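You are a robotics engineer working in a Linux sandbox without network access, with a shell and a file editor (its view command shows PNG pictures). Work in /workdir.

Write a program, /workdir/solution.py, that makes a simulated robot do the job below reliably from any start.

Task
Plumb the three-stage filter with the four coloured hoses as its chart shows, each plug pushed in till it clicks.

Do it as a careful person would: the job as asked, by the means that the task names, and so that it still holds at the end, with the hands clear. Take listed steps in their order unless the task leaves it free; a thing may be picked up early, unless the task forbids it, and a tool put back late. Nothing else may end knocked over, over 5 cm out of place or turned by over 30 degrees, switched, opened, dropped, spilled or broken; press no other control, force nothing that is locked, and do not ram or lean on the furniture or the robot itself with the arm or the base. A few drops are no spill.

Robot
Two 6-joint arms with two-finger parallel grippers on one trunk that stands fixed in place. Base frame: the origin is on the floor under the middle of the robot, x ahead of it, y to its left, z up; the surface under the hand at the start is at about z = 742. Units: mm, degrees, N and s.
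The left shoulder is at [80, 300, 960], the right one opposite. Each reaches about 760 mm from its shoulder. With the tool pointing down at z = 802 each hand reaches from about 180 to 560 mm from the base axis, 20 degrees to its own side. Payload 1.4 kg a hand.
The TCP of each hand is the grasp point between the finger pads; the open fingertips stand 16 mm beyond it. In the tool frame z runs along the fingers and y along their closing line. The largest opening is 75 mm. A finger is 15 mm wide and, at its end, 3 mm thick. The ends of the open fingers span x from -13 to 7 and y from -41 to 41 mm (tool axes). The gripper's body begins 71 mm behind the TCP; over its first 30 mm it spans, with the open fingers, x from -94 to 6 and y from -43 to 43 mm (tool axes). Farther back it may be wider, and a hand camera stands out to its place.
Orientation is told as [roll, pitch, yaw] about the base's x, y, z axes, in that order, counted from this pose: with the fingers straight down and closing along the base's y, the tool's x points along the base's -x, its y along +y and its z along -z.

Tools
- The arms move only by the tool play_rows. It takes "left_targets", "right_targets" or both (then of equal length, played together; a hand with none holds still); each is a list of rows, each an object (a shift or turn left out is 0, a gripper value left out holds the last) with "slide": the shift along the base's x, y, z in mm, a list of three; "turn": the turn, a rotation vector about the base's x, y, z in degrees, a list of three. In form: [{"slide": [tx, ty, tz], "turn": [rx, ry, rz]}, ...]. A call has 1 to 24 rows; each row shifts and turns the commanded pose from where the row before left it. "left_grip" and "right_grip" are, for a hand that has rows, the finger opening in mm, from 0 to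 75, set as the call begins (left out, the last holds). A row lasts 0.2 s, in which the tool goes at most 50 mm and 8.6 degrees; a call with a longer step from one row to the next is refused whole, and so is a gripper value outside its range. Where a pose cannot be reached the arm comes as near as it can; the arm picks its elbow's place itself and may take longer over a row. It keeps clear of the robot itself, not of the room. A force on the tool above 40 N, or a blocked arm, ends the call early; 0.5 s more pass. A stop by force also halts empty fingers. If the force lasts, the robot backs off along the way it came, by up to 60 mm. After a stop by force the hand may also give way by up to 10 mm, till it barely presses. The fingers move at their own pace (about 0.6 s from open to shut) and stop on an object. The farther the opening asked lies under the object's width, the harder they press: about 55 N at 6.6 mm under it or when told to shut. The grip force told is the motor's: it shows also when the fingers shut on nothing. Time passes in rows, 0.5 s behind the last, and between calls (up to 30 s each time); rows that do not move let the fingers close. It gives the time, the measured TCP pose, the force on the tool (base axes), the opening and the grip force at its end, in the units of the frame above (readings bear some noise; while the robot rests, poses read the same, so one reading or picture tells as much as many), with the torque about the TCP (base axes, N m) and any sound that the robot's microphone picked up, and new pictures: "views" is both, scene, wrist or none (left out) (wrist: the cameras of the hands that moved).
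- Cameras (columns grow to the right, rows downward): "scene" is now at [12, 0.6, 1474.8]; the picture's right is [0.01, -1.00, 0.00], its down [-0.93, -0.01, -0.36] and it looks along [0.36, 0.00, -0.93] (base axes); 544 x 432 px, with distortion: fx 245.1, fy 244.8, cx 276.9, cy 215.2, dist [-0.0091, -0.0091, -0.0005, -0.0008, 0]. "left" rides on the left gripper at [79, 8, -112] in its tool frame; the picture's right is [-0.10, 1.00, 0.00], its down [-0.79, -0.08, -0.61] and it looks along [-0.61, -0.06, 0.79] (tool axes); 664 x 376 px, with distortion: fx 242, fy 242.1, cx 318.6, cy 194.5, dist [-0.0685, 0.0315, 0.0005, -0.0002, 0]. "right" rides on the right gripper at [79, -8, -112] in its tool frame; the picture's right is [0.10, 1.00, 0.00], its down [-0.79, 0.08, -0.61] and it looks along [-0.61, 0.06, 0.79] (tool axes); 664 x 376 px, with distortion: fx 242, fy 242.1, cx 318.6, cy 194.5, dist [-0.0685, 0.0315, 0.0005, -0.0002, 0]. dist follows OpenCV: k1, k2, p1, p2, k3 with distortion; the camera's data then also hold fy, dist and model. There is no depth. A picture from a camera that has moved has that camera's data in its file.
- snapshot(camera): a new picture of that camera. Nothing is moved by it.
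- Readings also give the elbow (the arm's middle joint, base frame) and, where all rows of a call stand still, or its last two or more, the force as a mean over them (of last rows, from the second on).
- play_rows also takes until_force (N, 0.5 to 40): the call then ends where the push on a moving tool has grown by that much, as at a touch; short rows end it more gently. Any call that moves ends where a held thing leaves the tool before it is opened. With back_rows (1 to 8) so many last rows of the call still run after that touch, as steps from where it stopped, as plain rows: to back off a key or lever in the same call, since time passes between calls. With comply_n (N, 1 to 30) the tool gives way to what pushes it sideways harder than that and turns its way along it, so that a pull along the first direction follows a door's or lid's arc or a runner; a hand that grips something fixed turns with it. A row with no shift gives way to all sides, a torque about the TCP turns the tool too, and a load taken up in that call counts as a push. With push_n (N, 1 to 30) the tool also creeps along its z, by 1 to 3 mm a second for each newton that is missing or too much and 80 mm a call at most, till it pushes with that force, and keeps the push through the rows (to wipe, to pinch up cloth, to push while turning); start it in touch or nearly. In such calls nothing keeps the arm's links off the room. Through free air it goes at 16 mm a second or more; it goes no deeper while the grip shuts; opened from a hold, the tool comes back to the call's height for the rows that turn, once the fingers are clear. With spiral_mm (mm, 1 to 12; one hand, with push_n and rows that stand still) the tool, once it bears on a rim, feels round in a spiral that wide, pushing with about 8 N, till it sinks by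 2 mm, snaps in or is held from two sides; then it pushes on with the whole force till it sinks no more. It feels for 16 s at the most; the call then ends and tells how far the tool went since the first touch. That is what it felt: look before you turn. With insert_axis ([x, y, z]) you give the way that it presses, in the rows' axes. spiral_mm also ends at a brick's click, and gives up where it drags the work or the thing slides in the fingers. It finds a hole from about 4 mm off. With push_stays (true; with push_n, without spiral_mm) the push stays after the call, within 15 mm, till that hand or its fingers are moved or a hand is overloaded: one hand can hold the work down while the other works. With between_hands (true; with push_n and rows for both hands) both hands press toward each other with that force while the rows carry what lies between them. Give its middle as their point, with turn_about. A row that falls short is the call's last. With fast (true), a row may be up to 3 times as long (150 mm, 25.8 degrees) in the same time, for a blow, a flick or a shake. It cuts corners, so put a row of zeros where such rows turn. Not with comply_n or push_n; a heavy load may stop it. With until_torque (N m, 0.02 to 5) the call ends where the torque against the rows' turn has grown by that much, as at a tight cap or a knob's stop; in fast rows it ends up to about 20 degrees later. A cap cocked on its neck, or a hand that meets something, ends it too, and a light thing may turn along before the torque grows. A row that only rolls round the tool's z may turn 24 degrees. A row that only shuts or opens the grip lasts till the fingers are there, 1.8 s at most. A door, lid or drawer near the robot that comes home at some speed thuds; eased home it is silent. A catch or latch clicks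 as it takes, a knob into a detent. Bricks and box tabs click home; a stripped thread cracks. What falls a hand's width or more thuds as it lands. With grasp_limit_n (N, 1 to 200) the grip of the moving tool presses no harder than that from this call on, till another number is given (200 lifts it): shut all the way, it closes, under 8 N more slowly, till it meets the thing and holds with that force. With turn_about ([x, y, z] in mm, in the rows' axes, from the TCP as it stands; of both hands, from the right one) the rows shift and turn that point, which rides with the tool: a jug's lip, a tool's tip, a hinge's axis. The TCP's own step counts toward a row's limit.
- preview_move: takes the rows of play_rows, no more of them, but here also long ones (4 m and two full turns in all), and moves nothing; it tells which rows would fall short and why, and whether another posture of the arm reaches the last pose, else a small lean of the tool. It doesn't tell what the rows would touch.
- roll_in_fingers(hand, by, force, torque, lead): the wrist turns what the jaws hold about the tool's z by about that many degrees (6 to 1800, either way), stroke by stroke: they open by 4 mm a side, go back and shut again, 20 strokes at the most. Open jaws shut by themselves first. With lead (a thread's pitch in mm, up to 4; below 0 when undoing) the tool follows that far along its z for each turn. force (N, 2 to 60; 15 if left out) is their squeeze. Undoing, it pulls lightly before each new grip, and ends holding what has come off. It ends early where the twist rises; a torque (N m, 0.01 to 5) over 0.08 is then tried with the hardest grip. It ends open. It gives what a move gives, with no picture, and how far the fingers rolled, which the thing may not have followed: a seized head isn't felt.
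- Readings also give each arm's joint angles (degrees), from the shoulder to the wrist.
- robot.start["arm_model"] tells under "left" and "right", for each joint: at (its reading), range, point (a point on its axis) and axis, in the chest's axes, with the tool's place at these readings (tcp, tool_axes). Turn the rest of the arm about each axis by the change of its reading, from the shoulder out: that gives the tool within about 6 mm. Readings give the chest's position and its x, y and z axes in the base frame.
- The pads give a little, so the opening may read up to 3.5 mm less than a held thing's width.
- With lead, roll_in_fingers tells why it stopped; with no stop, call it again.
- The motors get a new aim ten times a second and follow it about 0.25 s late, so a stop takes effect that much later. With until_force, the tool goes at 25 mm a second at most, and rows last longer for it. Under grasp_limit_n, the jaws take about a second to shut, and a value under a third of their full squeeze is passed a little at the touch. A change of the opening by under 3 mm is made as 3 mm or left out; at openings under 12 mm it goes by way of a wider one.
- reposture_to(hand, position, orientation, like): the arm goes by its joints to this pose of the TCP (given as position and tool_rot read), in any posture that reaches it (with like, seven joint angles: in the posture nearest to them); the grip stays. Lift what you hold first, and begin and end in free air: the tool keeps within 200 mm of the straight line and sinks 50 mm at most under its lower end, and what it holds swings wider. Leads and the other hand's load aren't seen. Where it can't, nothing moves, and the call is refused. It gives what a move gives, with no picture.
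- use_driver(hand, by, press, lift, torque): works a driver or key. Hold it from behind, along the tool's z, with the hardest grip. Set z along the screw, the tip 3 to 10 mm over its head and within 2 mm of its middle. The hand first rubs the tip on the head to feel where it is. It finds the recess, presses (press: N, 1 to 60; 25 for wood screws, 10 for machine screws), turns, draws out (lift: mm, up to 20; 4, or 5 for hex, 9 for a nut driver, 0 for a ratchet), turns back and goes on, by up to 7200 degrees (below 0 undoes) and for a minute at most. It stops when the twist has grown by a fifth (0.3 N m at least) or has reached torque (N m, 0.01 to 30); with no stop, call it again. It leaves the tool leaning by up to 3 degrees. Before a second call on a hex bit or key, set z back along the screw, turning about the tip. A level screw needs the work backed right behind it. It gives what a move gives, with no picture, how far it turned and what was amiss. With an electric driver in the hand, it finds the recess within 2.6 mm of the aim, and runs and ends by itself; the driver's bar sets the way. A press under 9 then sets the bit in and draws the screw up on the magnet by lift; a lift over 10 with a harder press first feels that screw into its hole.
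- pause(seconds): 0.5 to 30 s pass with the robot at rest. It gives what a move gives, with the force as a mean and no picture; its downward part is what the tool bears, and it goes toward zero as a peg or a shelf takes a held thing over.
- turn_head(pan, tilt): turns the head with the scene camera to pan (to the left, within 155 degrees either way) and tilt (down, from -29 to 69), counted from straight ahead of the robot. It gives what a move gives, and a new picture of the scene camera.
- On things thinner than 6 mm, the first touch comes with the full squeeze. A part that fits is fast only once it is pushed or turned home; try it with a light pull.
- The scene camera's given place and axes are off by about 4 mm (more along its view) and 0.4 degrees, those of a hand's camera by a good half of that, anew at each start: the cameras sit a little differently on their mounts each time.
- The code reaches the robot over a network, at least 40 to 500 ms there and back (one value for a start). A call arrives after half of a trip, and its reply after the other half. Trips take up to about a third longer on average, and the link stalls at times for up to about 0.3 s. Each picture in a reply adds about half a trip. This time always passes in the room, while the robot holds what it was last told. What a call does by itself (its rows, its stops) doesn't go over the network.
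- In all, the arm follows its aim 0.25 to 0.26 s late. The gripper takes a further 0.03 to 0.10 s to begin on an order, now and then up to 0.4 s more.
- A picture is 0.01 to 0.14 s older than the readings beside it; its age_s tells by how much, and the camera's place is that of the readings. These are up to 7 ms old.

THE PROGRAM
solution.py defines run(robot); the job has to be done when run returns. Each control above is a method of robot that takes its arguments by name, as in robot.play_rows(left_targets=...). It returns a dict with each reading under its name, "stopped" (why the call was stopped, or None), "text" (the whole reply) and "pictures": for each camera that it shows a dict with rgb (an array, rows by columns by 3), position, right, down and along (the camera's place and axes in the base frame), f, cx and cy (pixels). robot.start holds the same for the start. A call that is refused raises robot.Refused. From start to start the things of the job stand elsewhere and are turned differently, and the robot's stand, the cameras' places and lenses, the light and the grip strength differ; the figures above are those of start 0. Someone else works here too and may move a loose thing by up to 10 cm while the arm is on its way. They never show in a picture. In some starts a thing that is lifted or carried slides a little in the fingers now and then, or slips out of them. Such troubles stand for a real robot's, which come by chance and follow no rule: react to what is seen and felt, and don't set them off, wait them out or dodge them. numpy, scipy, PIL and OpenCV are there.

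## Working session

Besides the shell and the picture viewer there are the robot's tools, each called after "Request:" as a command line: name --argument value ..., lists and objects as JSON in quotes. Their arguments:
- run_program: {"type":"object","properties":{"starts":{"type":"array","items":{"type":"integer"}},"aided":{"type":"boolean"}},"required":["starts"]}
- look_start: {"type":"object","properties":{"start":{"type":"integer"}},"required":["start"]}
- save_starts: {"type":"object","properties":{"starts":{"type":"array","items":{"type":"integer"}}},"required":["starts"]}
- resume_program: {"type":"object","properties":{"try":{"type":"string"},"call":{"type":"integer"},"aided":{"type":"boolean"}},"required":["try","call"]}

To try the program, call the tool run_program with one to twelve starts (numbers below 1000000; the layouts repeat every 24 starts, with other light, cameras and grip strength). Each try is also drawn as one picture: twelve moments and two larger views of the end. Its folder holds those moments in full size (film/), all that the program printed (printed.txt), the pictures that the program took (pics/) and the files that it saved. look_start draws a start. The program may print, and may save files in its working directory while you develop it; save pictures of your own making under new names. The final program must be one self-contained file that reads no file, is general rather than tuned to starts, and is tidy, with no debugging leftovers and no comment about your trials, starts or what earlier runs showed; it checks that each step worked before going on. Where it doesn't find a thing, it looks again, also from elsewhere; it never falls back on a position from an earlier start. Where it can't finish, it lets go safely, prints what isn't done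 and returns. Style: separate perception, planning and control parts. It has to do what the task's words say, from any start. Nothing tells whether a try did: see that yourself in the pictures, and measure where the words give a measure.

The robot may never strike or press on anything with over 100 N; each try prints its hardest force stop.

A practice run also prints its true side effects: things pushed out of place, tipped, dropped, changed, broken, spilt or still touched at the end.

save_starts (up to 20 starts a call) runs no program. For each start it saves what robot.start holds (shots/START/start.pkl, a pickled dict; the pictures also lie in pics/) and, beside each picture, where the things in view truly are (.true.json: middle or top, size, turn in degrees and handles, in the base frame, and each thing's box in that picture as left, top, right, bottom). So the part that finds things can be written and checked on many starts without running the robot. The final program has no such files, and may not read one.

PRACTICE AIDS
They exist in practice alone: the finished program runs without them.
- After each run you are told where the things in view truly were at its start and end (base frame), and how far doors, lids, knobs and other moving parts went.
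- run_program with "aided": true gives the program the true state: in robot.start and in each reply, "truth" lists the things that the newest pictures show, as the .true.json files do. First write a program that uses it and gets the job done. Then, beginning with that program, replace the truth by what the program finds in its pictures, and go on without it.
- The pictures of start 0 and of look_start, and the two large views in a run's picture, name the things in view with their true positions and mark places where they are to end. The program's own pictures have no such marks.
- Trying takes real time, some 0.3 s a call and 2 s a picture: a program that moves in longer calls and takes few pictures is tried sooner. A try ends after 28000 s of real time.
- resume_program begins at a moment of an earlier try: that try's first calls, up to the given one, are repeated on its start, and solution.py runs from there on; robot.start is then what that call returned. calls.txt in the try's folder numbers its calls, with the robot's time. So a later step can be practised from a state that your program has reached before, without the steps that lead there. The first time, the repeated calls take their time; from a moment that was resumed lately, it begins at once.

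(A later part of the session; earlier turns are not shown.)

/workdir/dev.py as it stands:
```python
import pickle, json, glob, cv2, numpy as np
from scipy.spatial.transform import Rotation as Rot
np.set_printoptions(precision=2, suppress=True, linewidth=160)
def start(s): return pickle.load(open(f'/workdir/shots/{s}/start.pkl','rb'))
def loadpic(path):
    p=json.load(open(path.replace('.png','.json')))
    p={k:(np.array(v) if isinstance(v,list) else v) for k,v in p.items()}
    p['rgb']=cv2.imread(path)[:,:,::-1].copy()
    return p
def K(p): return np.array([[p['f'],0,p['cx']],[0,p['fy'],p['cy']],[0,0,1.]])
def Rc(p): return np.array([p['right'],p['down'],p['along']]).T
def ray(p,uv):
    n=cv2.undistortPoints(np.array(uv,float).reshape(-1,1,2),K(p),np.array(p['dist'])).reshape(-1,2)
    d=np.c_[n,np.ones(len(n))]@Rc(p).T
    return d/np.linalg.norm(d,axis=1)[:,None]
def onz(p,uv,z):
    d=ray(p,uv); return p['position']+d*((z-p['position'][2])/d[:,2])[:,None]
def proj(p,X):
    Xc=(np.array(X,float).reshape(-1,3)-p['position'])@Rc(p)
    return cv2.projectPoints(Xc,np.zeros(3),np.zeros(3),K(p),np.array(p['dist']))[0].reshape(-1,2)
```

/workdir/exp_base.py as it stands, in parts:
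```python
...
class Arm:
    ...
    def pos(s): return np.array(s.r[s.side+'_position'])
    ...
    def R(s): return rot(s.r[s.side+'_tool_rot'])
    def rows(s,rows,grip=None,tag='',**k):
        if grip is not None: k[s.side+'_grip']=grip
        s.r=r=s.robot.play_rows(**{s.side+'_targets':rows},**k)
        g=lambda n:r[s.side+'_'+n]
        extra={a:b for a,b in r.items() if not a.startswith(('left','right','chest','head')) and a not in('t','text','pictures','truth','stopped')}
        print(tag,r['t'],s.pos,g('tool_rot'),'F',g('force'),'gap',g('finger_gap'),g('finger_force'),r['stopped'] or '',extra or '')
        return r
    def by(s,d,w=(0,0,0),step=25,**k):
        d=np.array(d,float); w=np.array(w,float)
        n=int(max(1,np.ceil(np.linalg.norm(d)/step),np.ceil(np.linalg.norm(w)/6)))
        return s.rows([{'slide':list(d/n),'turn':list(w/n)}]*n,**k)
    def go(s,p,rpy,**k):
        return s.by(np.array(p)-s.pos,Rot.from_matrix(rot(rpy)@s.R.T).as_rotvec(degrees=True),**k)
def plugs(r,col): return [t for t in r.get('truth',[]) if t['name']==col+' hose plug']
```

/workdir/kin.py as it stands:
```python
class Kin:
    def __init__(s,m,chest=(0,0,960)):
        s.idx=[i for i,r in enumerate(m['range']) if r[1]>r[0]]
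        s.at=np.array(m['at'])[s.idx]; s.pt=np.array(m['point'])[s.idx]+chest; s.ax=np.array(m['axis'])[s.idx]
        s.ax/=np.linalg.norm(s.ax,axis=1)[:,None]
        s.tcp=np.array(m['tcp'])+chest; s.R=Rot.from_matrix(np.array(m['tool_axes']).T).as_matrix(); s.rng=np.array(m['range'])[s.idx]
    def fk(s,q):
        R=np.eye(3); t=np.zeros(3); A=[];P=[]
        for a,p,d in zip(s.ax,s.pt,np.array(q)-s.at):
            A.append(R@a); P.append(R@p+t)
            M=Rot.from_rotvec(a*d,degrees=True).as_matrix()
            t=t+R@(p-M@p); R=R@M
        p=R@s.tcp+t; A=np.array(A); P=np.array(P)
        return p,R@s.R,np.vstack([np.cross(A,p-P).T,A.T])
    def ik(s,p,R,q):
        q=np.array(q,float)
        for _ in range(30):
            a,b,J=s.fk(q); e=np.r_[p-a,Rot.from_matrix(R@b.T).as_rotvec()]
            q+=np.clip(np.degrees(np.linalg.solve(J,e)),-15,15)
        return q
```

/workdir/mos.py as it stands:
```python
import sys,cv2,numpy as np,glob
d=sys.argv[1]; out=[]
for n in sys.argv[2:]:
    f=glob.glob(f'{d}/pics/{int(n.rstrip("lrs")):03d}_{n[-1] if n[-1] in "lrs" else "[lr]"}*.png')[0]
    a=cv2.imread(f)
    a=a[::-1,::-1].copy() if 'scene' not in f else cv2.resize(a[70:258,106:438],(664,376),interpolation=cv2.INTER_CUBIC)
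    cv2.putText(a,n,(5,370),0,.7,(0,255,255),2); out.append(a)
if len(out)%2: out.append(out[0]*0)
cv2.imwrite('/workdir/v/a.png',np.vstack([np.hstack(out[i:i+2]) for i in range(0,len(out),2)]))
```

Request:
run_program --starts '[4]'

```text
start 4: the program ran to its end; ended at 52 s after 47 calls; force stops 0; side effects: none; picture: runs/005_start4/film.png
truly, at the start (base frame, mm): red hose middle [316.0, -59.0, 746.0]; red hose plug middle [410.0, -22.0, 749.0], turned 95.0 degrees; red hose plug middle [414.0, -82.0, 749.0], turned 95.0 degrees; yellow hose middle [248.0, 174.0, 746.0]; yellow hose plug middle [343.0, 210.0, 749.0], turned 93.0 degrees; yellow hose plug middle [346.0, 150.0, 749.0], turned 93.0 degrees; green hose middle [312.0, -261.0, 746.0]; green hose plug middle [375.0, -182.0, 749.0], turned 124.0 degrees; green hose plug middle [409.0, -232.0, 749.0], turned 124.0 degrees; blue hose middle [261.0, 37.0, 746.0]; blue hose plug middle [352.0, 80.0, 749.0], turned 98.0 degrees; blue hose plug middle [360.0, 21.0, 749.0], turned 98.0 degrees; scaled disc middle [365.0, -375.0, 750.0], turned -90.0 degrees; knurled nut middle [425.0, -505.0, 890.0], turned -90.0 degrees; spray guard middle [425.0, -505.0, 872.0], turned -90.0 degrees; black disc middle [425.0, -505.0, 868.0], turned -90.0 degrees
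truly, at the end (base frame, mm): red hose middle [316.0, -59.0, 746.0]; red hose plug middle [410.0, -22.0, 749.0], turned 95.0 degrees; red hose plug middle [414.0, -82.0, 749.0], turned 95.0 degrees; yellow hose middle [248.0, 174.0, 746.0]; yellow hose plug middle [343.0, 210.0, 749.0], turned 93.0 degrees; yellow hose plug middle [346.0, 150.0, 749.0], turned 93.0 degrees; green hose middle [312.0, -261.0, 746.0]; green hose plug middle [375.0, -182.0, 749.0], turned 124.0 degrees; green hose plug middle [409.0, -232.0, 749.0], turned 124.0 degrees; blue hose middle [261.0, 37.0, 746.0]; blue hose plug middle [352.0, 80.0, 749.0], turned 98.0 degrees; blue hose plug middle [360.0, 21.0, 749.0], turned 98.0 degrees; scaled disc middle [365.0, -375.0, 750.0], turned -90.0 degrees; knurled nut middle [425.0, -505.0, 890.0], turned -90.0 degrees; spray guard middle [425.0, -505.0, 872.0], turned -90.0 degrees; black disc middle [425.0, -505.0, 868.0], turned -90.0 degrees
.1  0.3  0.4 -0.4  0.3  0.1]
z 33.7 [431.2  99.6 882.9] [-0.4, -35.0, 0.1] F [-0.4, 0.5, 1.2] gap 0.0 35.2  
     [ 0.2  0.2  0.5 -0.4  0.3  0.1]
 34.7 [439.5 100.7 880.8] [-0.2, -35.0, 0.1] F [-3.6, 2.6, -0.9] gap 0.0 34.5  
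     [ 0.1  0.2 -0.1 -0.   0.2 -0. ]
 35.7 [453.  101.  881.7] [-0.3, -35.2, 0.4] F [-4.0, 1.7, -0.3] gap 0.0 35.2  
     [ 0.2  0.3 -0.2  0.2  0.1  0. ]
F3 36.8 [458.3 100.6 884.4] [-0.8, -36.5, 1.0] F [-4.5, 1.1, -1.1] gap 0.0 35.1  
     [-0.1  0.2 -0.6 -2.   0.9 -0.1]
F6 37.9 [459.1 101.2 885.1] [-0.8, -36.8, 1.1] F [-5.5, -0.7, 0.7] gap 0.0 35.5  
     [-0.4  0.1 -1.3 -5.   2.   0. ]
F9 38.9 [459.9 101.5 885.1] [-0.7, -36.9, 1.2] F [-11.0, 2.8, -1.0] gap 0.0 34.7  
     [-0.8 -0.  -1.9 -8.3  3.1  0. ]
F12 40.0 [460.8 102.  885.8] [-0.6, -37.2, 1.3] F [-6.4, -1.4, 1.1] gap 0.0 35.1  
     [ -1.2  -0.2  -2.5 -11.4   4.1   0. ]
F15 41.1 [461.7 102.5 885.7] [-0.6, -37.3, 1.4] F [-19.4, 4.3, 0.1] gap 0.0 35.5  
     [ -1.5  -0.3  -3.1 -14.7   5.2   0. ]
F18 42.1 [462.5 103.3 886.1] [-0.5, -37.5, 1.6] F [-17.5, 0.9, -0.2] gap 0.0 35.8  
     [ -2.   -0.6  -3.6 -17.9   6.2  -0.1]
F21 43.1 [463.4 103.6 886.5] [-0.4, -37.6, 1.5] F [-23.9, 2.7, 0.3] gap 0.0 34.6  
     [ -2.3  -0.7  -4.2 -21.1   7.4   0.1]
F24 44.5 [450.5 105.5 880.4] [0.4, -34.4, 0.3] F [-1.0, 0.0, 0.4] gap 0.0 35.2 stopped in row 1 (left hand): the arm was blocked (hand on something outside); the commanded pose is now the measured one {'stops so far': 1, 'stopped in row 1 (left hand)': 'the arm was blocked (hand on something outside); the commanded pose is now the measured one'}
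     [ -2.9  -0.9  -4.9 -27.5   9.8  -0.1]
F27 45.8 [459.4 105.1 887.9] [-0.5, -37.2, 1.7] F [0.7, -2.6, -2.9] gap 0.0 34.6  {'stops so far': 1}
     [ -3.1  -0.2  -5.9 -28.4  10.   -0.2]
F30 46.7 [461.5 110.7 899.6] [-1.5, -39.3, 3.5] F [-3.2, -0.8, -4.3] gap 0.0 35.1  {'stops so far': 1}
     [ -3.2   1.9  -7.8 -30.6  10.3  -0.6]
F20 48.1 [448.1 103.  862.5] [2.1, -32.6, -1.3] F [-5.1, 3.7, -1.5] gap 0.0 35.1  {'stops so far': 1}
     [ -2.9  -3.5  -3.7 -22.7   8.    0.3]
F10 49.5 [411.   98.4 827.2] [4.8, -22.0, -6.7] F [-1.3, 2.9, 5.4] gap 0.0 34.6  {'stops so far': 1}
     [ -3.3  -7.7  -0.6 -18.4   7.4   1.2]
F0 50.9 [404.4  97.  826.1] [5.4, -19.1, -7.6] F [-5.3, 9.5, 19.5] gap 0.0 35.3  {'stops so far': 1}
     [ -2.3  -8.5   3.7 -11.2   4.1   1.3]
 52.1 [319.5 105.7 775.9] [7.2, -6.5, -11.7] F [3.0, -1.3, -0.4] gap 0.0 35.0  {'stops so far': 1}
     [ -4.6 -15.6   0.2 -12.2   9.2   2. ]
```

```bash
cd /workdir; ls runs/005_start4; head -62 runs/005_start4/printed.txt | paste - - | cut -c1-150; python3 - <<'EOF'
from dev import *
exec(open('kin.py').read())
k=Kin(start(4)['arm_model']['left'])
f=glob.glob('runs/005_start4/**/log.pkl',recursive=True)[0]
for q,qc,F,M,st in pickle.load(open(f,'rb'))[30:40]:
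    J=k.fk(q)[2]; J[:3]/=1000; tau=-J.T@np.r_[F,M]
    print(qc-q,tau,tau/np.radians(qc-q))
EOF
```

```text
calls.txt
film
film.png
log.pkl
pics
printed.txt
solution.py
 1.7 [ 331.2 -328.8  928.7] [-0.2, -29.6, 0.0] F [2.8, 1.1, 0.6] gap 75.1 0.0  	 3.7 [378.7 201.3 901.6] [0.2, -34.2, -0.1] F [2.4, 0.1, -1.1] gap 0.0
     [ 0.2 -0.1  0.9 -1.6  0.3  0.1]	 5.5 [429.3 102.2 880.8] [-0.3, -35.0, 0.1] F [-4.6, 3.7, -0.2] gap 0.0 34.7  
     [ 0.4  0.6 -0.7  0.3  0.4  0.3]	y 6.5 [429.5 102.7 880.8] [-0.4, -35.1, 0.1] F [-1.7, 0.5, -0.4] gap 0.0 35.0  
     [ 0.3  0.6 -0.6  0.3  0.4  0.3]	y 7.5 [429.8 102.9 881.1] [-0.4, -35.1, 0.1] F [-1.2, 1.5, 0.1] gap 0.0 35.5  
     [ 0.2  0.5 -0.4  0.2  0.4  0.2]	y 8.5 [430.1 103.4 881.2] [-0.4, -35.1, 0.2] F [-0.6, 0.7, -0.5] gap 0.0 35.6  
     [ 0.2  0.4 -0.2  0.1  0.3  0.1]	y 9.4 [430.1 104.3 881.2] [-0.3, -35.1, 0.2] F [0.2, -0.4, -0.3] gap 0.0 35.0  
     [ 0.2  0.2 -0.1  0.   0.2 -0.1]	y 10.4 [430.1 104.2 881.1] [-0.3, -35.1, 0.2] F [-0.8, -0.2, 0.0] gap 0.0 34.9  
     [ 0.   0.1  0.1 -0.1  0.2 -0.2]	y 11.5 [430.3 104.8 881.1] [-0.3, -35.1, 0.2] F [0.6, -0.9, 0.3] gap 0.0 35.2  
     [-0.1  0.   0.2 -0.2  0.1 -0.2]	y 12.5 [430.8 105.3 881.2] [-0.2, -35.1, 0.2] F [0.7, -2.2, 0.7] gap 0.0 35.1  
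     [-0.1 -0.1  0.4 -0.2  0.  -0.2]	y 13.5 [430.6 104.6 881. ] [-0.2, -35.1, 0.2] F [0.3, 0.0, 0.5] gap 0.0 34.8  
     [-0.1  0.   0.2 -0.2  0.1 -0.2]	y 14.5 [430.5 104.6 881. ] [-0.2, -35.1, 0.1] F [0.7, -0.1, 1.6] gap 0.0 35.4  
     [ 0.   0.1  0.1 -0.1  0.2  0. ]	y 15.6 [430.4 104.2 880.9] [-0.2, -35.0, 0.1] F [0.9, 0.1, -0.2] gap 0.0 34.9  
     [ 0.2  0.2 -0.1  0.   0.2  0. ]	y 16.5 [430.1 104.  881. ] [-0.2, -35.0, 0.0] F [-1.1, 0.9, -0.9] gap 0.0 35.2  
     [ 0.2  0.4 -0.2  0.1  0.3  0.2]	y 17.6 [430.  103.7 881. ] [-0.2, -35.0, 0.0] F [-1.9, 1.0, -0.1] gap 0.0 35.5  
     [ 0.3  0.5 -0.4  0.2  0.4  0.3]	y 18.5 [429.7 102.4 880.6] [-0.3, -35.0, 0.0] F [-1.4, 1.4, 0.9] gap 0.0 35.1  
     [ 0.3  0.4 -0.5  0.3  0.3  0.3]	y 19.6 [429.6 101.2 880.4] [-0.3, -35.0, 0.0] F [-2.1, 0.9, -0.4] gap 0.0 34.6  
     [ 0.2  0.4 -0.5  0.3  0.4  0.2]	z 20.6 [429.7 101.8 880.6] [-0.3, -35.0, 0.1] F [-2.7, 1.3, -1.1] gap 0.0 35.1  
     [ 0.3  0.3 -0.5  0.4  0.4  0.3]	z 21.6 [429.4 101.  881.3] [-0.2, -34.9, 0.0] F [-1.4, 0.6, -0.4] gap 0.0 34.5  
     [ 0.2  0.2 -0.5  0.4  0.4  0.2]	z 22.7 [429.1 101.  881.3] [-0.2, -34.8, 0.0] F [-0.8, 0.1, -0.1] gap 0.0 35.4  
     [ 0.2  0.1 -0.6  0.4  0.4  0.2]	z 23.7 [429.3 100.7 883.1] [-0.1, -34.8, -0.1] F [1.0, 0.9, -0.5] gap 0.0 35.3  
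     [ 0.1  0.  -0.2  0.1  0.3  0.1]	z 24.6 [429.6 100.6 883.6] [-0.1, -34.8, 0.0] F [0.1, 0.2, -0.9] gap 0.0 35.5  
     [ 0.2 -0.1 -0.3  0.1  0.3  0.1]	z 25.7 [429.2 101.  883.5] [0.0, -34.6, -0.1] F [0.2, 0.5, -0.5] gap 0.0 35.6  
     [ 0.2 -0.1 -0.3  0.1  0.3  0.1]	z 26.7 [428.4 100.8 884. ] [0.0, -34.5, -0.1] F [-0.6, 1.0, -1.4] gap 0.0 34.9  
     [ 0.1 -0.1 -0.4  0.2  0.3  0.1]	z 27.7 [428.4 100.9 883.9] [0.0, -34.5, -0.1] F [-1.0, 1.1, -1.4] gap 0.0 34.6  
     [ 0.1 -0.  -0.3 -0.1  0.3  0.1]	z 28.7 [428.7 100.7 883.8] [0.0, -34.6, -0.1] F [0.4, 0.3, 2.5] gap 0.0 34.8  
     [ 0.1 -0.1 -0.2 -0.2  0.3  0.1]	z 29.7 [428.8 100.9 884. ] [0.0, -34.6, -0.1] F [-0.1, 0.4, 0.9] gap 0.0 35.2  
     [ 0.2  0.1 -0.  -0.4  0.3  0.1]	z 30.7 [429.3 100.6 883.8] [-0.1, -34.7, -0.1] F [-0.1, 0.2, 0.5] gap 0.0 34.9  
     [ 0.1  0.2  0.1 -0.5  0.3  0.1]	z 31.7 [429.7 100.2 884. ] [-0.2, -34.8, 0.0] F [-0.6, 0.5, 0.1] gap 0.0 34.6  
     [ 0.1  0.2  0.2 -0.6  0.3  0.1]	z 32.7 [430.3  99.7 883.9] [-0.3, -35.0, 0.1] F [-1.2, -0.4, 2.2] gap 0.0 35.2  
     [ 0.1  0.3  0.4 -0.4  0.3  0.1]	z 33.7 [431.2  99.6 882.9] [-0.4, -35.0, 0.1] F [-0.4, 0.5, 1.2] gap 0.0 35.2  
     [ 0.2  0.2  0.5 -0.4  0.3  0.1]	 34.7 [439.5 100.7 880.8] [-0.2, -35.0, 0.1] F [-3.6, 2.6, -0.9] gap 0.0 34.5  
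[ 0.06  0.23 -0.13 -0.01  0.17 -0.03] [ 0.31 -0.69 -1.71 -1.04 -0.1   0.06] [ 287.23 -172.18  752.56 6223.84  -35.13 -107.52]
[ 0.22  0.32 -0.2   0.21  0.09  0.02] [-0.06 -0.39 -1.42 -0.92 -0.01  0.  ] [ -14.67  -69.01  413.31 -250.71   -5.39    1.41]
[-0.11  0.17 -0.59 -2.    0.91 -0.08] [-0.45 -0.72 -1.7  -1.    0.11  0.05] [ 244.1  -234.66  163.56   28.74    6.83  -39.57]
[-0.44  0.13 -1.29 -5.02  2.04  0.02] [-1.32  0.17 -0.98 -0.71  0.36 -0.09] [ 172.98   74.91   43.26    8.07   10.22 -274.68]
[-0.77 -0.02 -1.89 -8.33  3.07  0.02] [-1.01 -0.98 -3.56 -2.25  0.29  0.04] [  75.45 2845.16  107.77   15.47    5.37  109.46]
[ -1.2   -0.17  -2.49 -11.44   4.09   0.02] [-1.86  0.19 -1.09 -0.87  0.63 -0.06] [  89.05  -66.21   25.17    4.38    8.82 -193.86]
[ -1.52  -0.31  -3.09 -14.65   5.22   0.02] [-2.11 -0.86 -5.52 -3.67  0.6   0.09] [ 79.15 157.12 102.36  14.36   6.62 337.57]
[ -1.95  -0.56  -3.59 -17.87   6.24  -0.09] [-3.17 -0.93 -4.73 -3.15  1.02  0.07] [ 92.81  95.26  75.6   10.1    9.33 -45.74]
[ -2.28  -0.71  -4.18 -21.08   7.37   0.11] [-3.61 -0.97 -6.4  -4.3   1.04  0.07] [90.5  78.58 87.65 11.69  8.09 35.27]
[ -2.91  -0.86  -4.88 -27.49   9.79  -0.09] [-0.16  0.05 -0.2  -0.21  0.08 -0.03] [ 3.23 -3.39  2.34  0.43  0.46 19.11]
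```

```bash
cd /workdir; python3 - <<'EOF'
from dev import *
m=start(4)['arm_model']
open('model4.py','w').write('MODEL='+repr(m)+'\n')
EOF
cat exp_base.py kin.py model4.py - > solution.py <<'EOF'
def P(r,col='yellow'): print('     ',[(t['centre'],t['yaw'],t['tilt']) for t in plugs(r,col)])
def run(robot):
    L=Arm(robot,'left'); R=Arm(robot,'right')
    k=Kin(MODEL['left'])
    print(list(robot.start))
    L.by([-8,3,1]); 
    cp=L.pos.copy(); cR=L.R.copy()
    def to(p,Rm,**kw):
        nonlocal cp,cR
        r=L.by(p-cp,Rot.from_matrix(Rm@cR.T).as_rotvec(degrees=True),**kw); cp=np.array(p,float); cR=Rm
        if r['stopped']: cp=L.pos.copy(); cR=L.R.copy()
        return r
    R.go([330,-250,930],[0,-35,40])
    r=R.go([380,-130,880],[0,-45,60],views='wrist'); P(r)
    for i in range(3):
        t=max(plugs(r,'yellow'),key=lambda t:t['centre'][2])
        r=to(cp+0.8*(np.array([447,33,870])-t['centre']),cR,views='wrist'); P(r)
    robot.snapshot(camera='right')
    p0=cp.copy(); R1=cR.copy()
    K=np.array([80,80,80,10,10,10.])
    q=np.array(r['left_joint angles'])[k.idx]
    for dx,F in [(5,0),(10,1),(14,2),(17,4),(18,6),(18,8),(18,10),(18,12),(18,14),(18,16),(18,18),(18,20),(18,10),(18,0)]:
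        q0=k.ik(p0+[dx,0,0],R1,q); J=k.fk(q0)[2]; J[:3]/=1000
        p,Rm,_=k.fk(q0+np.degrees(J.T@[F,0,0,0,0,0]/K))
        r=to(p,Rm,tag=f'F{F}')
        P(robot.snapshot(camera='right'))
        if r['stopped']: break
    r=L.rows([{}],grip=35,views='both'); P(r)
    r=L.by([-30,0,50],views='both'); P(r)
    robot.snapshot(camera='right')
    L.go([330,280,920],[0,-35,0],grip=45)
    P(R.go([330,-150,830],[0,-40,70],views='both'))
    P(R.go([280,-60,850],[0,-40,10],views='wrist'))
EOF
```

```text
(no output)
```

Request:
resume_program --try "runs/004_start4" --call 28 --aided true

```text
start 4: the program ran to its end; ended at 98 s after 37 calls; force stops 0; side effects: none; picture: runs/006_start4/film.png
truly, at the start (base frame, mm): red hose middle [316.0, -59.0, 746.0]; red hose plug middle [410.0, -22.0, 749.0], turned 95.0 degrees; red hose plug middle [414.0, -82.0, 749.0], turned 95.0 degrees; yellow hose middle [248.0, 174.0, 746.0]; yellow hose plug middle [343.0, 210.0, 749.0], turned 93.0 degrees; yellow hose plug middle [346.0, 150.0, 749.0], turned 93.0 degrees; green hose middle [312.0, -261.0, 746.0]; green hose plug middle [375.0, -182.0, 749.0], turned 124.0 degrees; green hose plug middle [409.0, -232.0, 749.0], turned 124.0 degrees; blue hose middle [261.0, 37.0, 746.0]; blue hose plug middle [352.0, 80.0, 749.0], turned 98.0 degrees; blue hose plug middle [360.0, 21.0, 749.0], turned 98.0 degrees; scaled disc middle [365.0, -375.0, 750.0], turned -90.0 degrees; knurled nut middle [425.0, -505.0, 890.0], turned -90.0 degrees; spray guard middle [425.0, -505.0, 872.0], turned -90.0 degrees; black disc middle [425.0, -505.0, 868.0], turned -90.0 degrees
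truly, at the end (base frame, mm): red hose middle [316.0, -59.0, 746.0]; red hose plug middle [410.0, -22.0, 749.0], turned 95.0 degrees; red hose plug middle [414.0, -82.0, 749.0], turned 95.0 degrees; yellow hose middle [332.0, 29.0, 748.0]; yellow hose plug middle [427.0, 45.0, 750.0], turned 83.0 degrees; yellow hose plug middle [429.0, 17.0, 750.0], turned 99.0 degrees; green hose middle [312.0, -261.0, 746.0]; green hose plug middle [375.0, -182.0, 749.0], turned 124.0 degrees; green hose plug middle [409.0, -232.0, 749.0], turned 124.0 degrees; blue hose middle [261.0, 37.0, 746.0]; blue hose plug middle [352.0, 80.0, 750.0], turned 98.0 degrees; blue hose plug middle [360.0, 21.0, 750.0], turned 98.0 degrees; short divider middle [615.0, 513.0, 771.0], turned 0.0 degrees; long divider middle [615.0, 547.0, 771.0], turned 0.0 degrees; hose chart middle [727.0, -49.0, 873.0], turned -86.0 degrees; short divider middle [615.0, 581.0, 771.0], turned 0.0 degrees
32.0, 872.0], 90.0, 89), ([431.0, 9.0, 756.0], 88.0, 58)]
F4 74.4 [436.6  25.9 889.6] [0.7, -34.0, -0.8] F [-9.4, 3.7, -1.1] gap 14.5 54.7  
      [([452.0, 32.0, 872.0], 90.0, 89), ([431.0, 9.0, 756.0], 88.0, 57)]
F6 75.9 [437.   26.5 889.7] [0.8, -33.9, -0.8] F [-12.3, 2.7, -1.2] gap 14.5 54.0  
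      [([452.0, 32.0, 872.0], 90.0, 89), ([431.0, 9.0, 756.0], 88.0, 57)]
F8 77.4 [437.6  27.  889.9] [0.8, -34.0, -0.7] F [-14.3, 2.2, 3.1] gap 14.5 54.0  
      [([452.0, 32.0, 872.0], 90.0, 89), ([431.0, 9.0, 756.0], 88.0, 57)]
F10 78.8 [437.9  27.3 890. ] [1.0, -34.1, -0.9] F [-17.2, 6.0, 0.8] gap 14.5 53.5  
      [([452.0, 32.0, 872.0], 89.0, 89), ([431.0, 9.0, 756.0], 88.0, 57)]
F12 80.3 [439.   27.6 890.5] [0.9, -34.2, -0.7] F [-17.6, 4.9, -0.3] gap 14.5 54.1  
      [([452.0, 32.0, 872.0], 89.0, 89), ([431.0, 9.0, 756.0], 88.0, 57)]
F14 81.7 [439.3  28.6 890.7] [1.3, -34.0, -0.9] F [-20.9, 4.8, -1.7] gap 14.5 54.4  
      [([452.0, 32.0, 872.0], 89.0, 89), ([431.0, 9.0, 756.0], 88.0, 57)]
F16 83.1 [440.   28.6 890.9] [1.2, -34.1, -0.6] F [-21.3, 3.3, 0.4] gap 14.5 54.0  
      [([452.0, 32.0, 872.0], 90.0, 89), ([431.0, 9.0, 756.0], 88.0, 57)]
F18 84.5 [440.5  29.  890.8] [1.3, -34.2, -0.7] F [-20.6, 1.0, 4.0] gap 14.5 54.2  
      [([452.0, 32.0, 872.0], 90.0, 89), ([431.0, 9.0, 756.0], 88.0, 57)]
F20 86.6 [429.5  33.8 886.1] [2.3, -31.0, -1.7] F [-1.0, 0.8, 0.0] gap 14.5 54.3 stopped in row 1 (left hand): the arm was blocked; the commanded pose is now the measured one {'stops so far': 1, 'stopped in row 1 (left hand)': 'the arm was blocked; the commanded pose is now the measured one'}
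      [([452.0, 39.0, 871.0], 90.0, 88), ([431.0, 8.0, 756.0], 83.0, 57)]
 88.1 [438.8  28.7 889.8] [1.3, -33.8, -0.8] F [0.9, 0.0, 1.3] gap 35.4 0.0  {'heard': 'thud', 'stops so far': 1}
      [([427.0, 45.0, 750.0], 83.0, 90), ([429.0, 17.0, 750.0], 99.0, 90)]
 89.8 [409.5  30.1 936.9] [1.7, -33.8, -0.9] F [1.4, -1.2, -2.1] gap 35.4 0.1  {'stops so far': 1}
      [([427.0, 45.0, 750.0], 83.0, 90), ([429.0, 17.0, 750.0], 99.0, 90)]
 93.5 [332.8 278.6 926.3] [-0.2, -35.5, 0.1] F [1.2, -1.0, 0.2] gap 45.5 0.1  {'stops so far': 1}
 94.8 [ 330.6 -146.3  832. ] [0.2, -40.2, 70.1] F [0.5, 1.3, 1.7] gap 75.1 0.0  {'stops so far': 1}
      [([427.0, 45.0, 750.0], 83.0, 90), ([429.0, 17.0, 750.0], 99.0, 90)]
 98.2 [279.5 -63.5 847.6] [0.9, -39.9, 9.4] F [-1.0, -3.3, -0.2] gap 75.1 0.0  {'stops so far': 1}
      [([427.0, 45.0, 750.0], 83.0, 90), ([429.0, 17.0, 750.0], 99.0, 90)]
```

```bash
cd /workdir; head -22 runs/006_start4/printed.txt | cut -c1-130;  ls runs/006_start4/pics/*.png | xargs -n1 basename | tr '\n' ' '
```

```text
['stopped', 'text', 't', 'left_position', 'left_tool_rot', 'left_force', 'left_moment', 'left_finger_gap', 'left_finger_force', 'l
 61.0 [425.   26.2 882.7] [0.4, -35.0, 0.3] F [3.4, -1.9, -0.6] gap 14.5 54.1  
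 63.2 [ 328.5 -251.8  929.7] [-0.1, -35.0, 39.4] F [-3.2, -1.1, -3.0] gap 75.1 0.1  
 65.3 [ 379.8 -129.5  880.6] [-0.1, -44.5, 60.0] F [-2.8, -0.9, -0.3] gap 75.1 0.0  
      [([444.0, 35.0, 865.0], 91.0, 90), ([430.0, 9.0, 755.0], 90.0, 62)]
 66.4 [425.4  25.2 885.6] [0.5, -34.9, 0.2] F [-1.2, -0.1, -0.4] gap 14.5 54.0  
      [([444.0, 34.0, 868.0], 91.0, 90), ([430.0, 9.0, 755.0], 89.0, 61)]
 67.5 [428.6  23.8 889.9] [0.1, -35.3, 0.5] F [-1.2, 1.1, -0.3] gap 14.5 53.1  
      [([447.0, 32.0, 873.0], 91.0, 90), ([431.0, 9.0, 755.0], 88.0, 59)]
 68.6 [429.2  24.1 889.7] [0.1, -35.3, 0.5] F [1.5, 0.1, 0.8] gap 14.5 54.1  
      [([447.0, 32.0, 873.0], 91.0, 91), ([431.0, 9.0, 755.0], 88.0, 59)]
F0 70.2 [434.   25.4 891.5] [-0.1, -35.5, 0.5] F [-4.5, 2.9, -2.1] gap 14.5 54.4  
      [([452.0, 33.0, 875.0], 91.0, 91), ([431.0, 9.0, 756.0], 88.0, 58)]
F1 71.6 [435.   25.2 890.3] [0.4, -34.8, -0.3] F [0.0, -1.7, 0.9] gap 14.5 53.9  
      [([452.0, 32.0, 873.0], 90.0, 90), ([431.0, 9.0, 756.0], 88.0, 58)]
F2 73.1 [435.8  25.4 889.2] [0.4, -34.3, -0.7] F [-10.2, 6.2, 0.0] gap 14.5 54.2  
      [([452.0, 32.0, 872.0], 90.0, 89), ([431.0, 9.0, 756.0], 88.0, 58)]
F4 74.4 [436.6  25.9 889.6] [0.7, -34.0, -0.8] F [-9.4, 3.7, -1.1] gap 14.5 54.7  
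      [([452.0, 32.0, 872.0], 90.0, 89), ([431.0, 9.0, 756.0], 88.0, 57)]
F6 75.9 [437.   26.5 889.7] [0.8, -33.9, -0.8] F [-12.3, 2.7, -1.2] gap 14.5 54.0  
      [([452.0, 32.0, 872.0], 90.0, 89), ([431.0, 9.0, 756.0], 88.0, 57)]
F8 77.4 [437.6  27.  889.9] [0.8, -34.0, -0.7] F [-14.3, 2.2, 3.1] gap 14.5 54.0  
036_left.png 040_right.png 041_left.png 042_left.png 043_left.png 045_right.png 047_right.png 049_right.png 051_right.png 054_right.png 056_right.png 058_right.png 060_right.png 063_right.png 065_right.png 067_right.png 069_right.png 072_right.png 073_left.png 073_scene.png 074_left.png 074_scene.png 075_right.png 077_right.png 077_scene.png 078_right.png 
```

```bash
cd /workdir; python3 mos.py runs/006_start4 43 45 51 69
```

```text
(no output)
```

View /workdir/v/a.png

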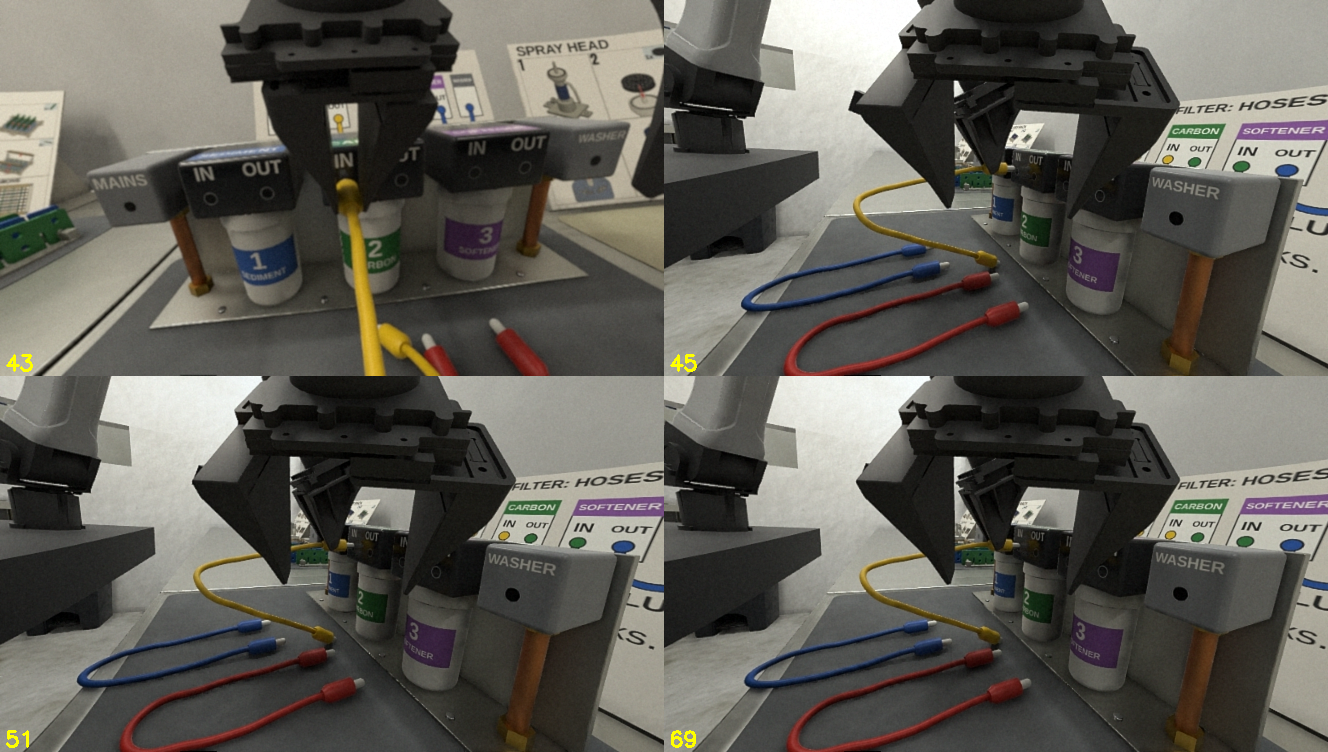

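```bash
cd /workdir; cat > t2.py <<'EOF'
from dev import *
m,pics=pickle.load(open('ba1.pkl','rb'))
o=m[:3]; R=Rot.from_euler('z',m[3],degrees=True).as_matrix()
def tri(obs):
    A=np.zeros((3,3)); b=np.zeros(3)
    for k,uv in obs.items():
        d=ray(pics[k],[(663-uv[0],375-uv[1])])[0]; M=np.eye(3)-np.outer(d,d); A+=M; b+=M@pics[k]['position']
    return (np.linalg.solve(A,b)-o)@R
print('2',tri({'019_right':(156,201),'020_right':(209,220),'021_right':(272,220),'023_right':(332,216),'009_left':(351,218),'006_left':(475,206)}))
print('3',tri({'019_right':(259,211),'020_right':(325,238),'021_right':(390,231),'023_right':(435,223),'009_left':(470,204),'006_left':(581,195)}))
print('1',tri({'019_right':(52,191),'020_right':(102,211),'021_right':(165,207),'023_right':(236,204),'009_left':(232,231),'006_left':(361,217)}))
out=[]
for k in ['019_right','020_right','021_right','024_right']:
    p=pics[k]; im=cv2.resize(p['rgb'][:,:,::-1],None,fx=2,fy=2,interpolation=cv2.INTER_CUBIC)
    def line(X):
        u=(proj(p,o+np.array(X)@R.T)+.5)*2-.5
        cv2.polylines(im,[np.round(u*8).astype(np.int32)],False,(255,0,255),1,cv2.LINE_AA,3)
    t=np.linspace(0,6.29,40)
    for y in [105,0,-105]:
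        for z in [-60,-96]: line(np.c_[38-26*np.cos(t),y+26*np.sin(t),z+0*t])
        line([[0,y+41,30],[0,y-41,30],[0,y-41,-16],[0,y+41,-16],[0,y+41,30],[70,y+41,30],[70,y-41,30],[0,y-41,30]])
    line(np.linspace([1,219,-125],[1,-219,-125],20))
    out.append(im[::-1,::-1][120:680,100:1000])
cv2.imwrite('v/a.png',np.vstack([np.hstack(out[:2]),np.hstack(out[2:])]))
EOF
python3 t2.py
```

```text
2 [  5.89   0.44 -64.68]
3 [   3.53 -104.18  -62.59]
1 [  5.08 104.02 -64.93]
```

View /workdir/v/a.png

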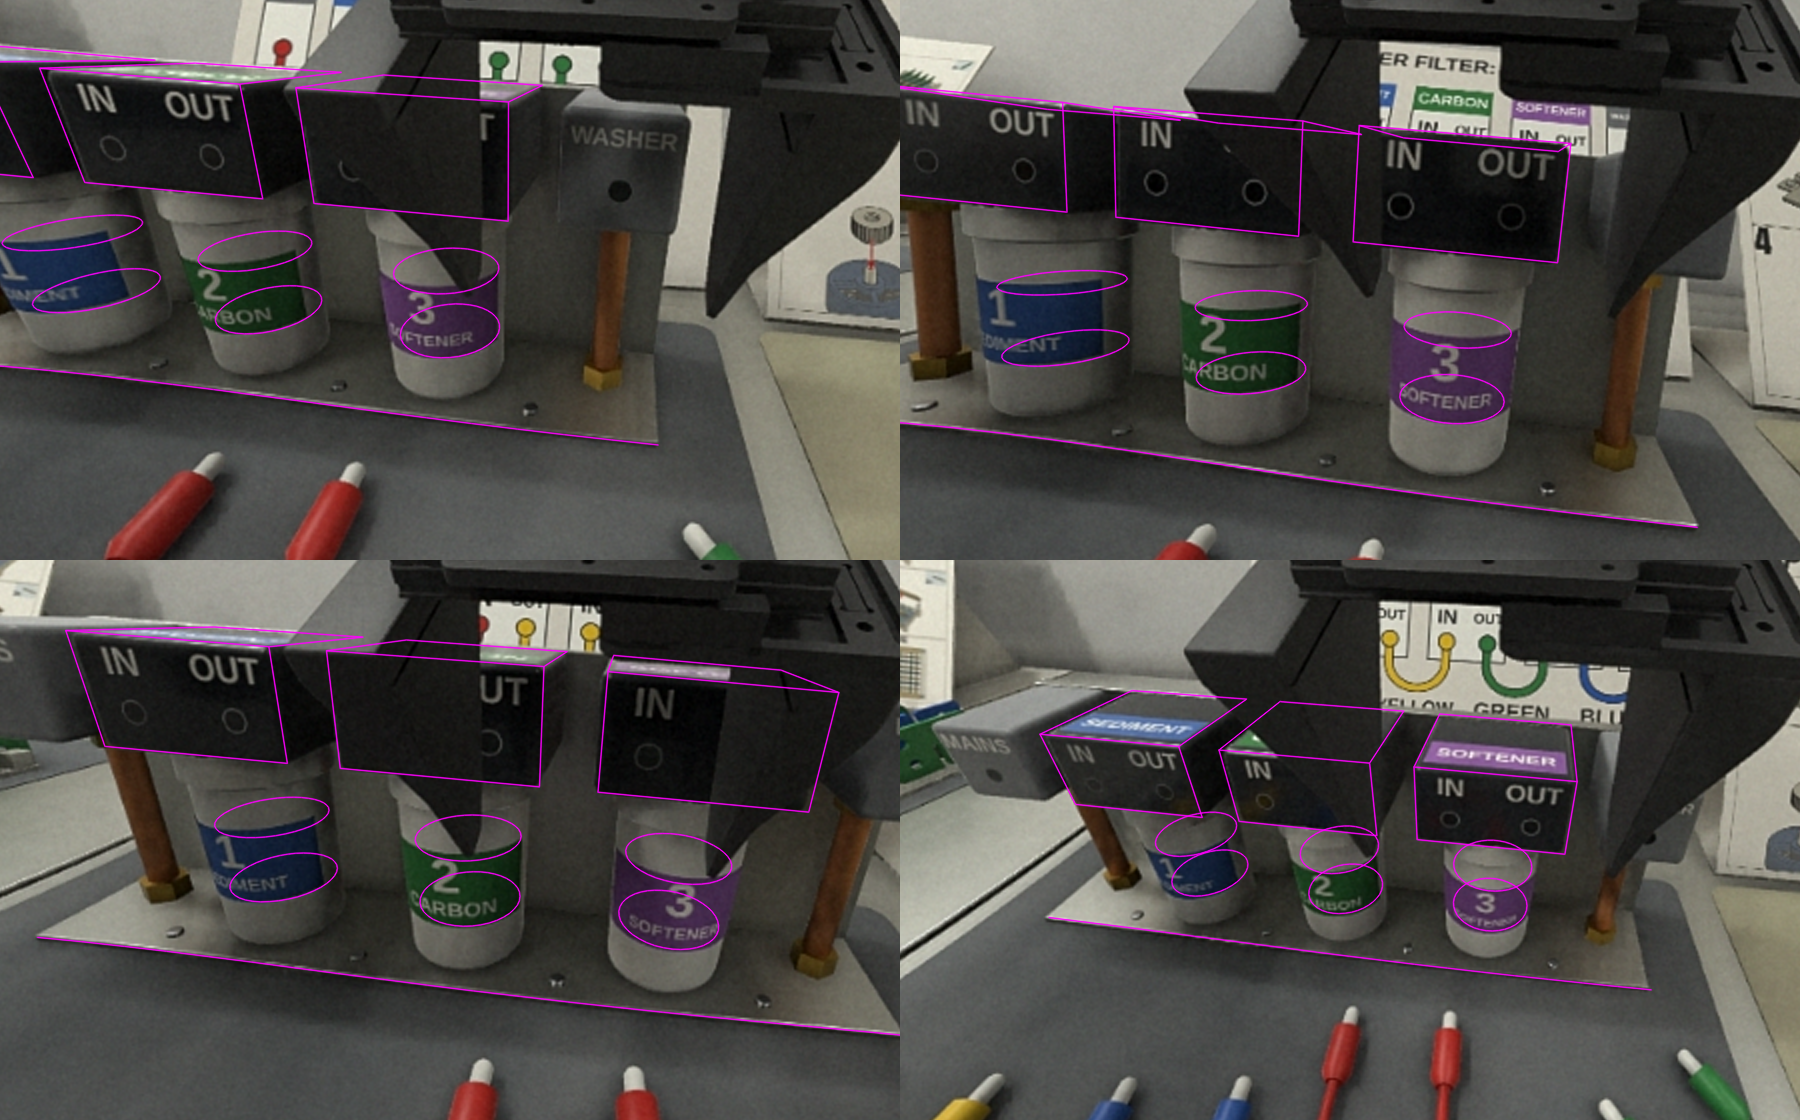

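```bash
cd /workdir; cat > t3.py <<'EOF'
from dev import *
m,pics=pickle.load(open('ba1.pkl','rb'))
o=m[:3]; R=Rot.from_euler('z',m[3],degrees=True).as_matrix()
S=5
def grab(k,X,shape):
    p=pics[k]; uv=proj(p,o+X@R.T).reshape(*shape,2).astype(np.float32)
    return cv2.remap(p['rgb'][:,:,::-1],uv,None,cv2.INTER_CUBIC)
def grid(im):
    im=np.clip((im/255.)**.7*330,0,255).astype(np.uint8)
    for i in range(0,im.shape[1],10*S): im[:6,i]=(0,255,255); im[::10*S,i]=(0,255,255)
    for i in range(0,im.shape[0],10*S): im[i,:6]=(0,255,255)
    return im
rows=[]
U,V=np.meshgrid(np.arange(50,-50,-1/S),np.arange(-40,-100,-1/S))
rows.append(np.hstack([grid(grab(k,np.c_[35-30*np.cos(U.ravel()/30),y+30*np.sin(U.ravel()/30),V.ravel()],U.shape)) for k,y in [('006_left',105),('023_right',0),('020_right',-105)]]))
U,V=np.meshgrid(np.arange(50,-50,-1/S),np.arange(30,-10,-1/S))
rows.append(np.hstack([grid(grab(k,np.c_[0*U.ravel(),y+U.ravel(),V.ravel()],U.shape)) for k,y in [('021_right',190),('019_right',0),('019_right',-190)]]))
U,V=np.meshgrid(np.arange(50,-50,-1/S),np.arange(40,-10,-1/S))
rows.append(np.hstack([grid(grab(k,np.c_[V.ravel(),y+U.ravel(),30+0*V.ravel()],U.shape)) for k,y in [('024_right',105),('017_right',0),('024_right',-105)]]))
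cv2.imwrite('v/a.png',np.vstack(rows))
EOF
python3 t3.py
```

```text
(no output)
```

View /workdir/v/a.png

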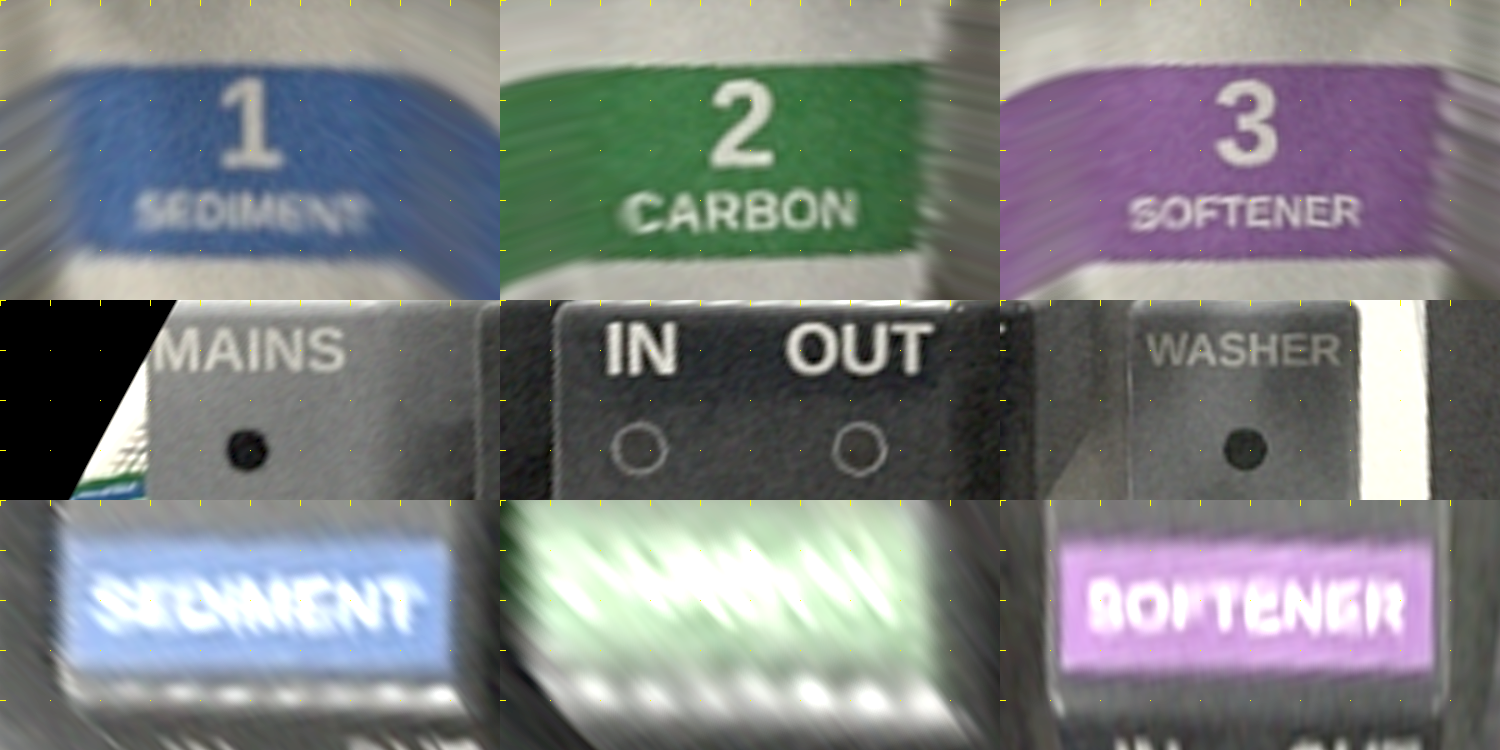

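```bash
cd /workdir; python3 - <<'EOF'
from dev import *
out=[]
for f in ['runs/004_start4/pics/000_left.png','runs/004_start4/pics/033_left.png','runs/004_start4/pics/009_left.png','runs/003_start4/pics/025_right.png']:
    a=cv2.imread(f)[::-1,::-1][0:240,150:550]
    a=np.clip((a/255.)**.55*360,0,255).astype(np.uint8)
    a=cv2.resize(a,None,fx=2,fy=2,interpolation=cv2.INTER_CUBIC)
    out.append(a)
cv2.imwrite('v/a.png',np.vstack([np.hstack(out[:2]),np.hstack(out[2:])]))
EOF
```

```text
(no output)
```

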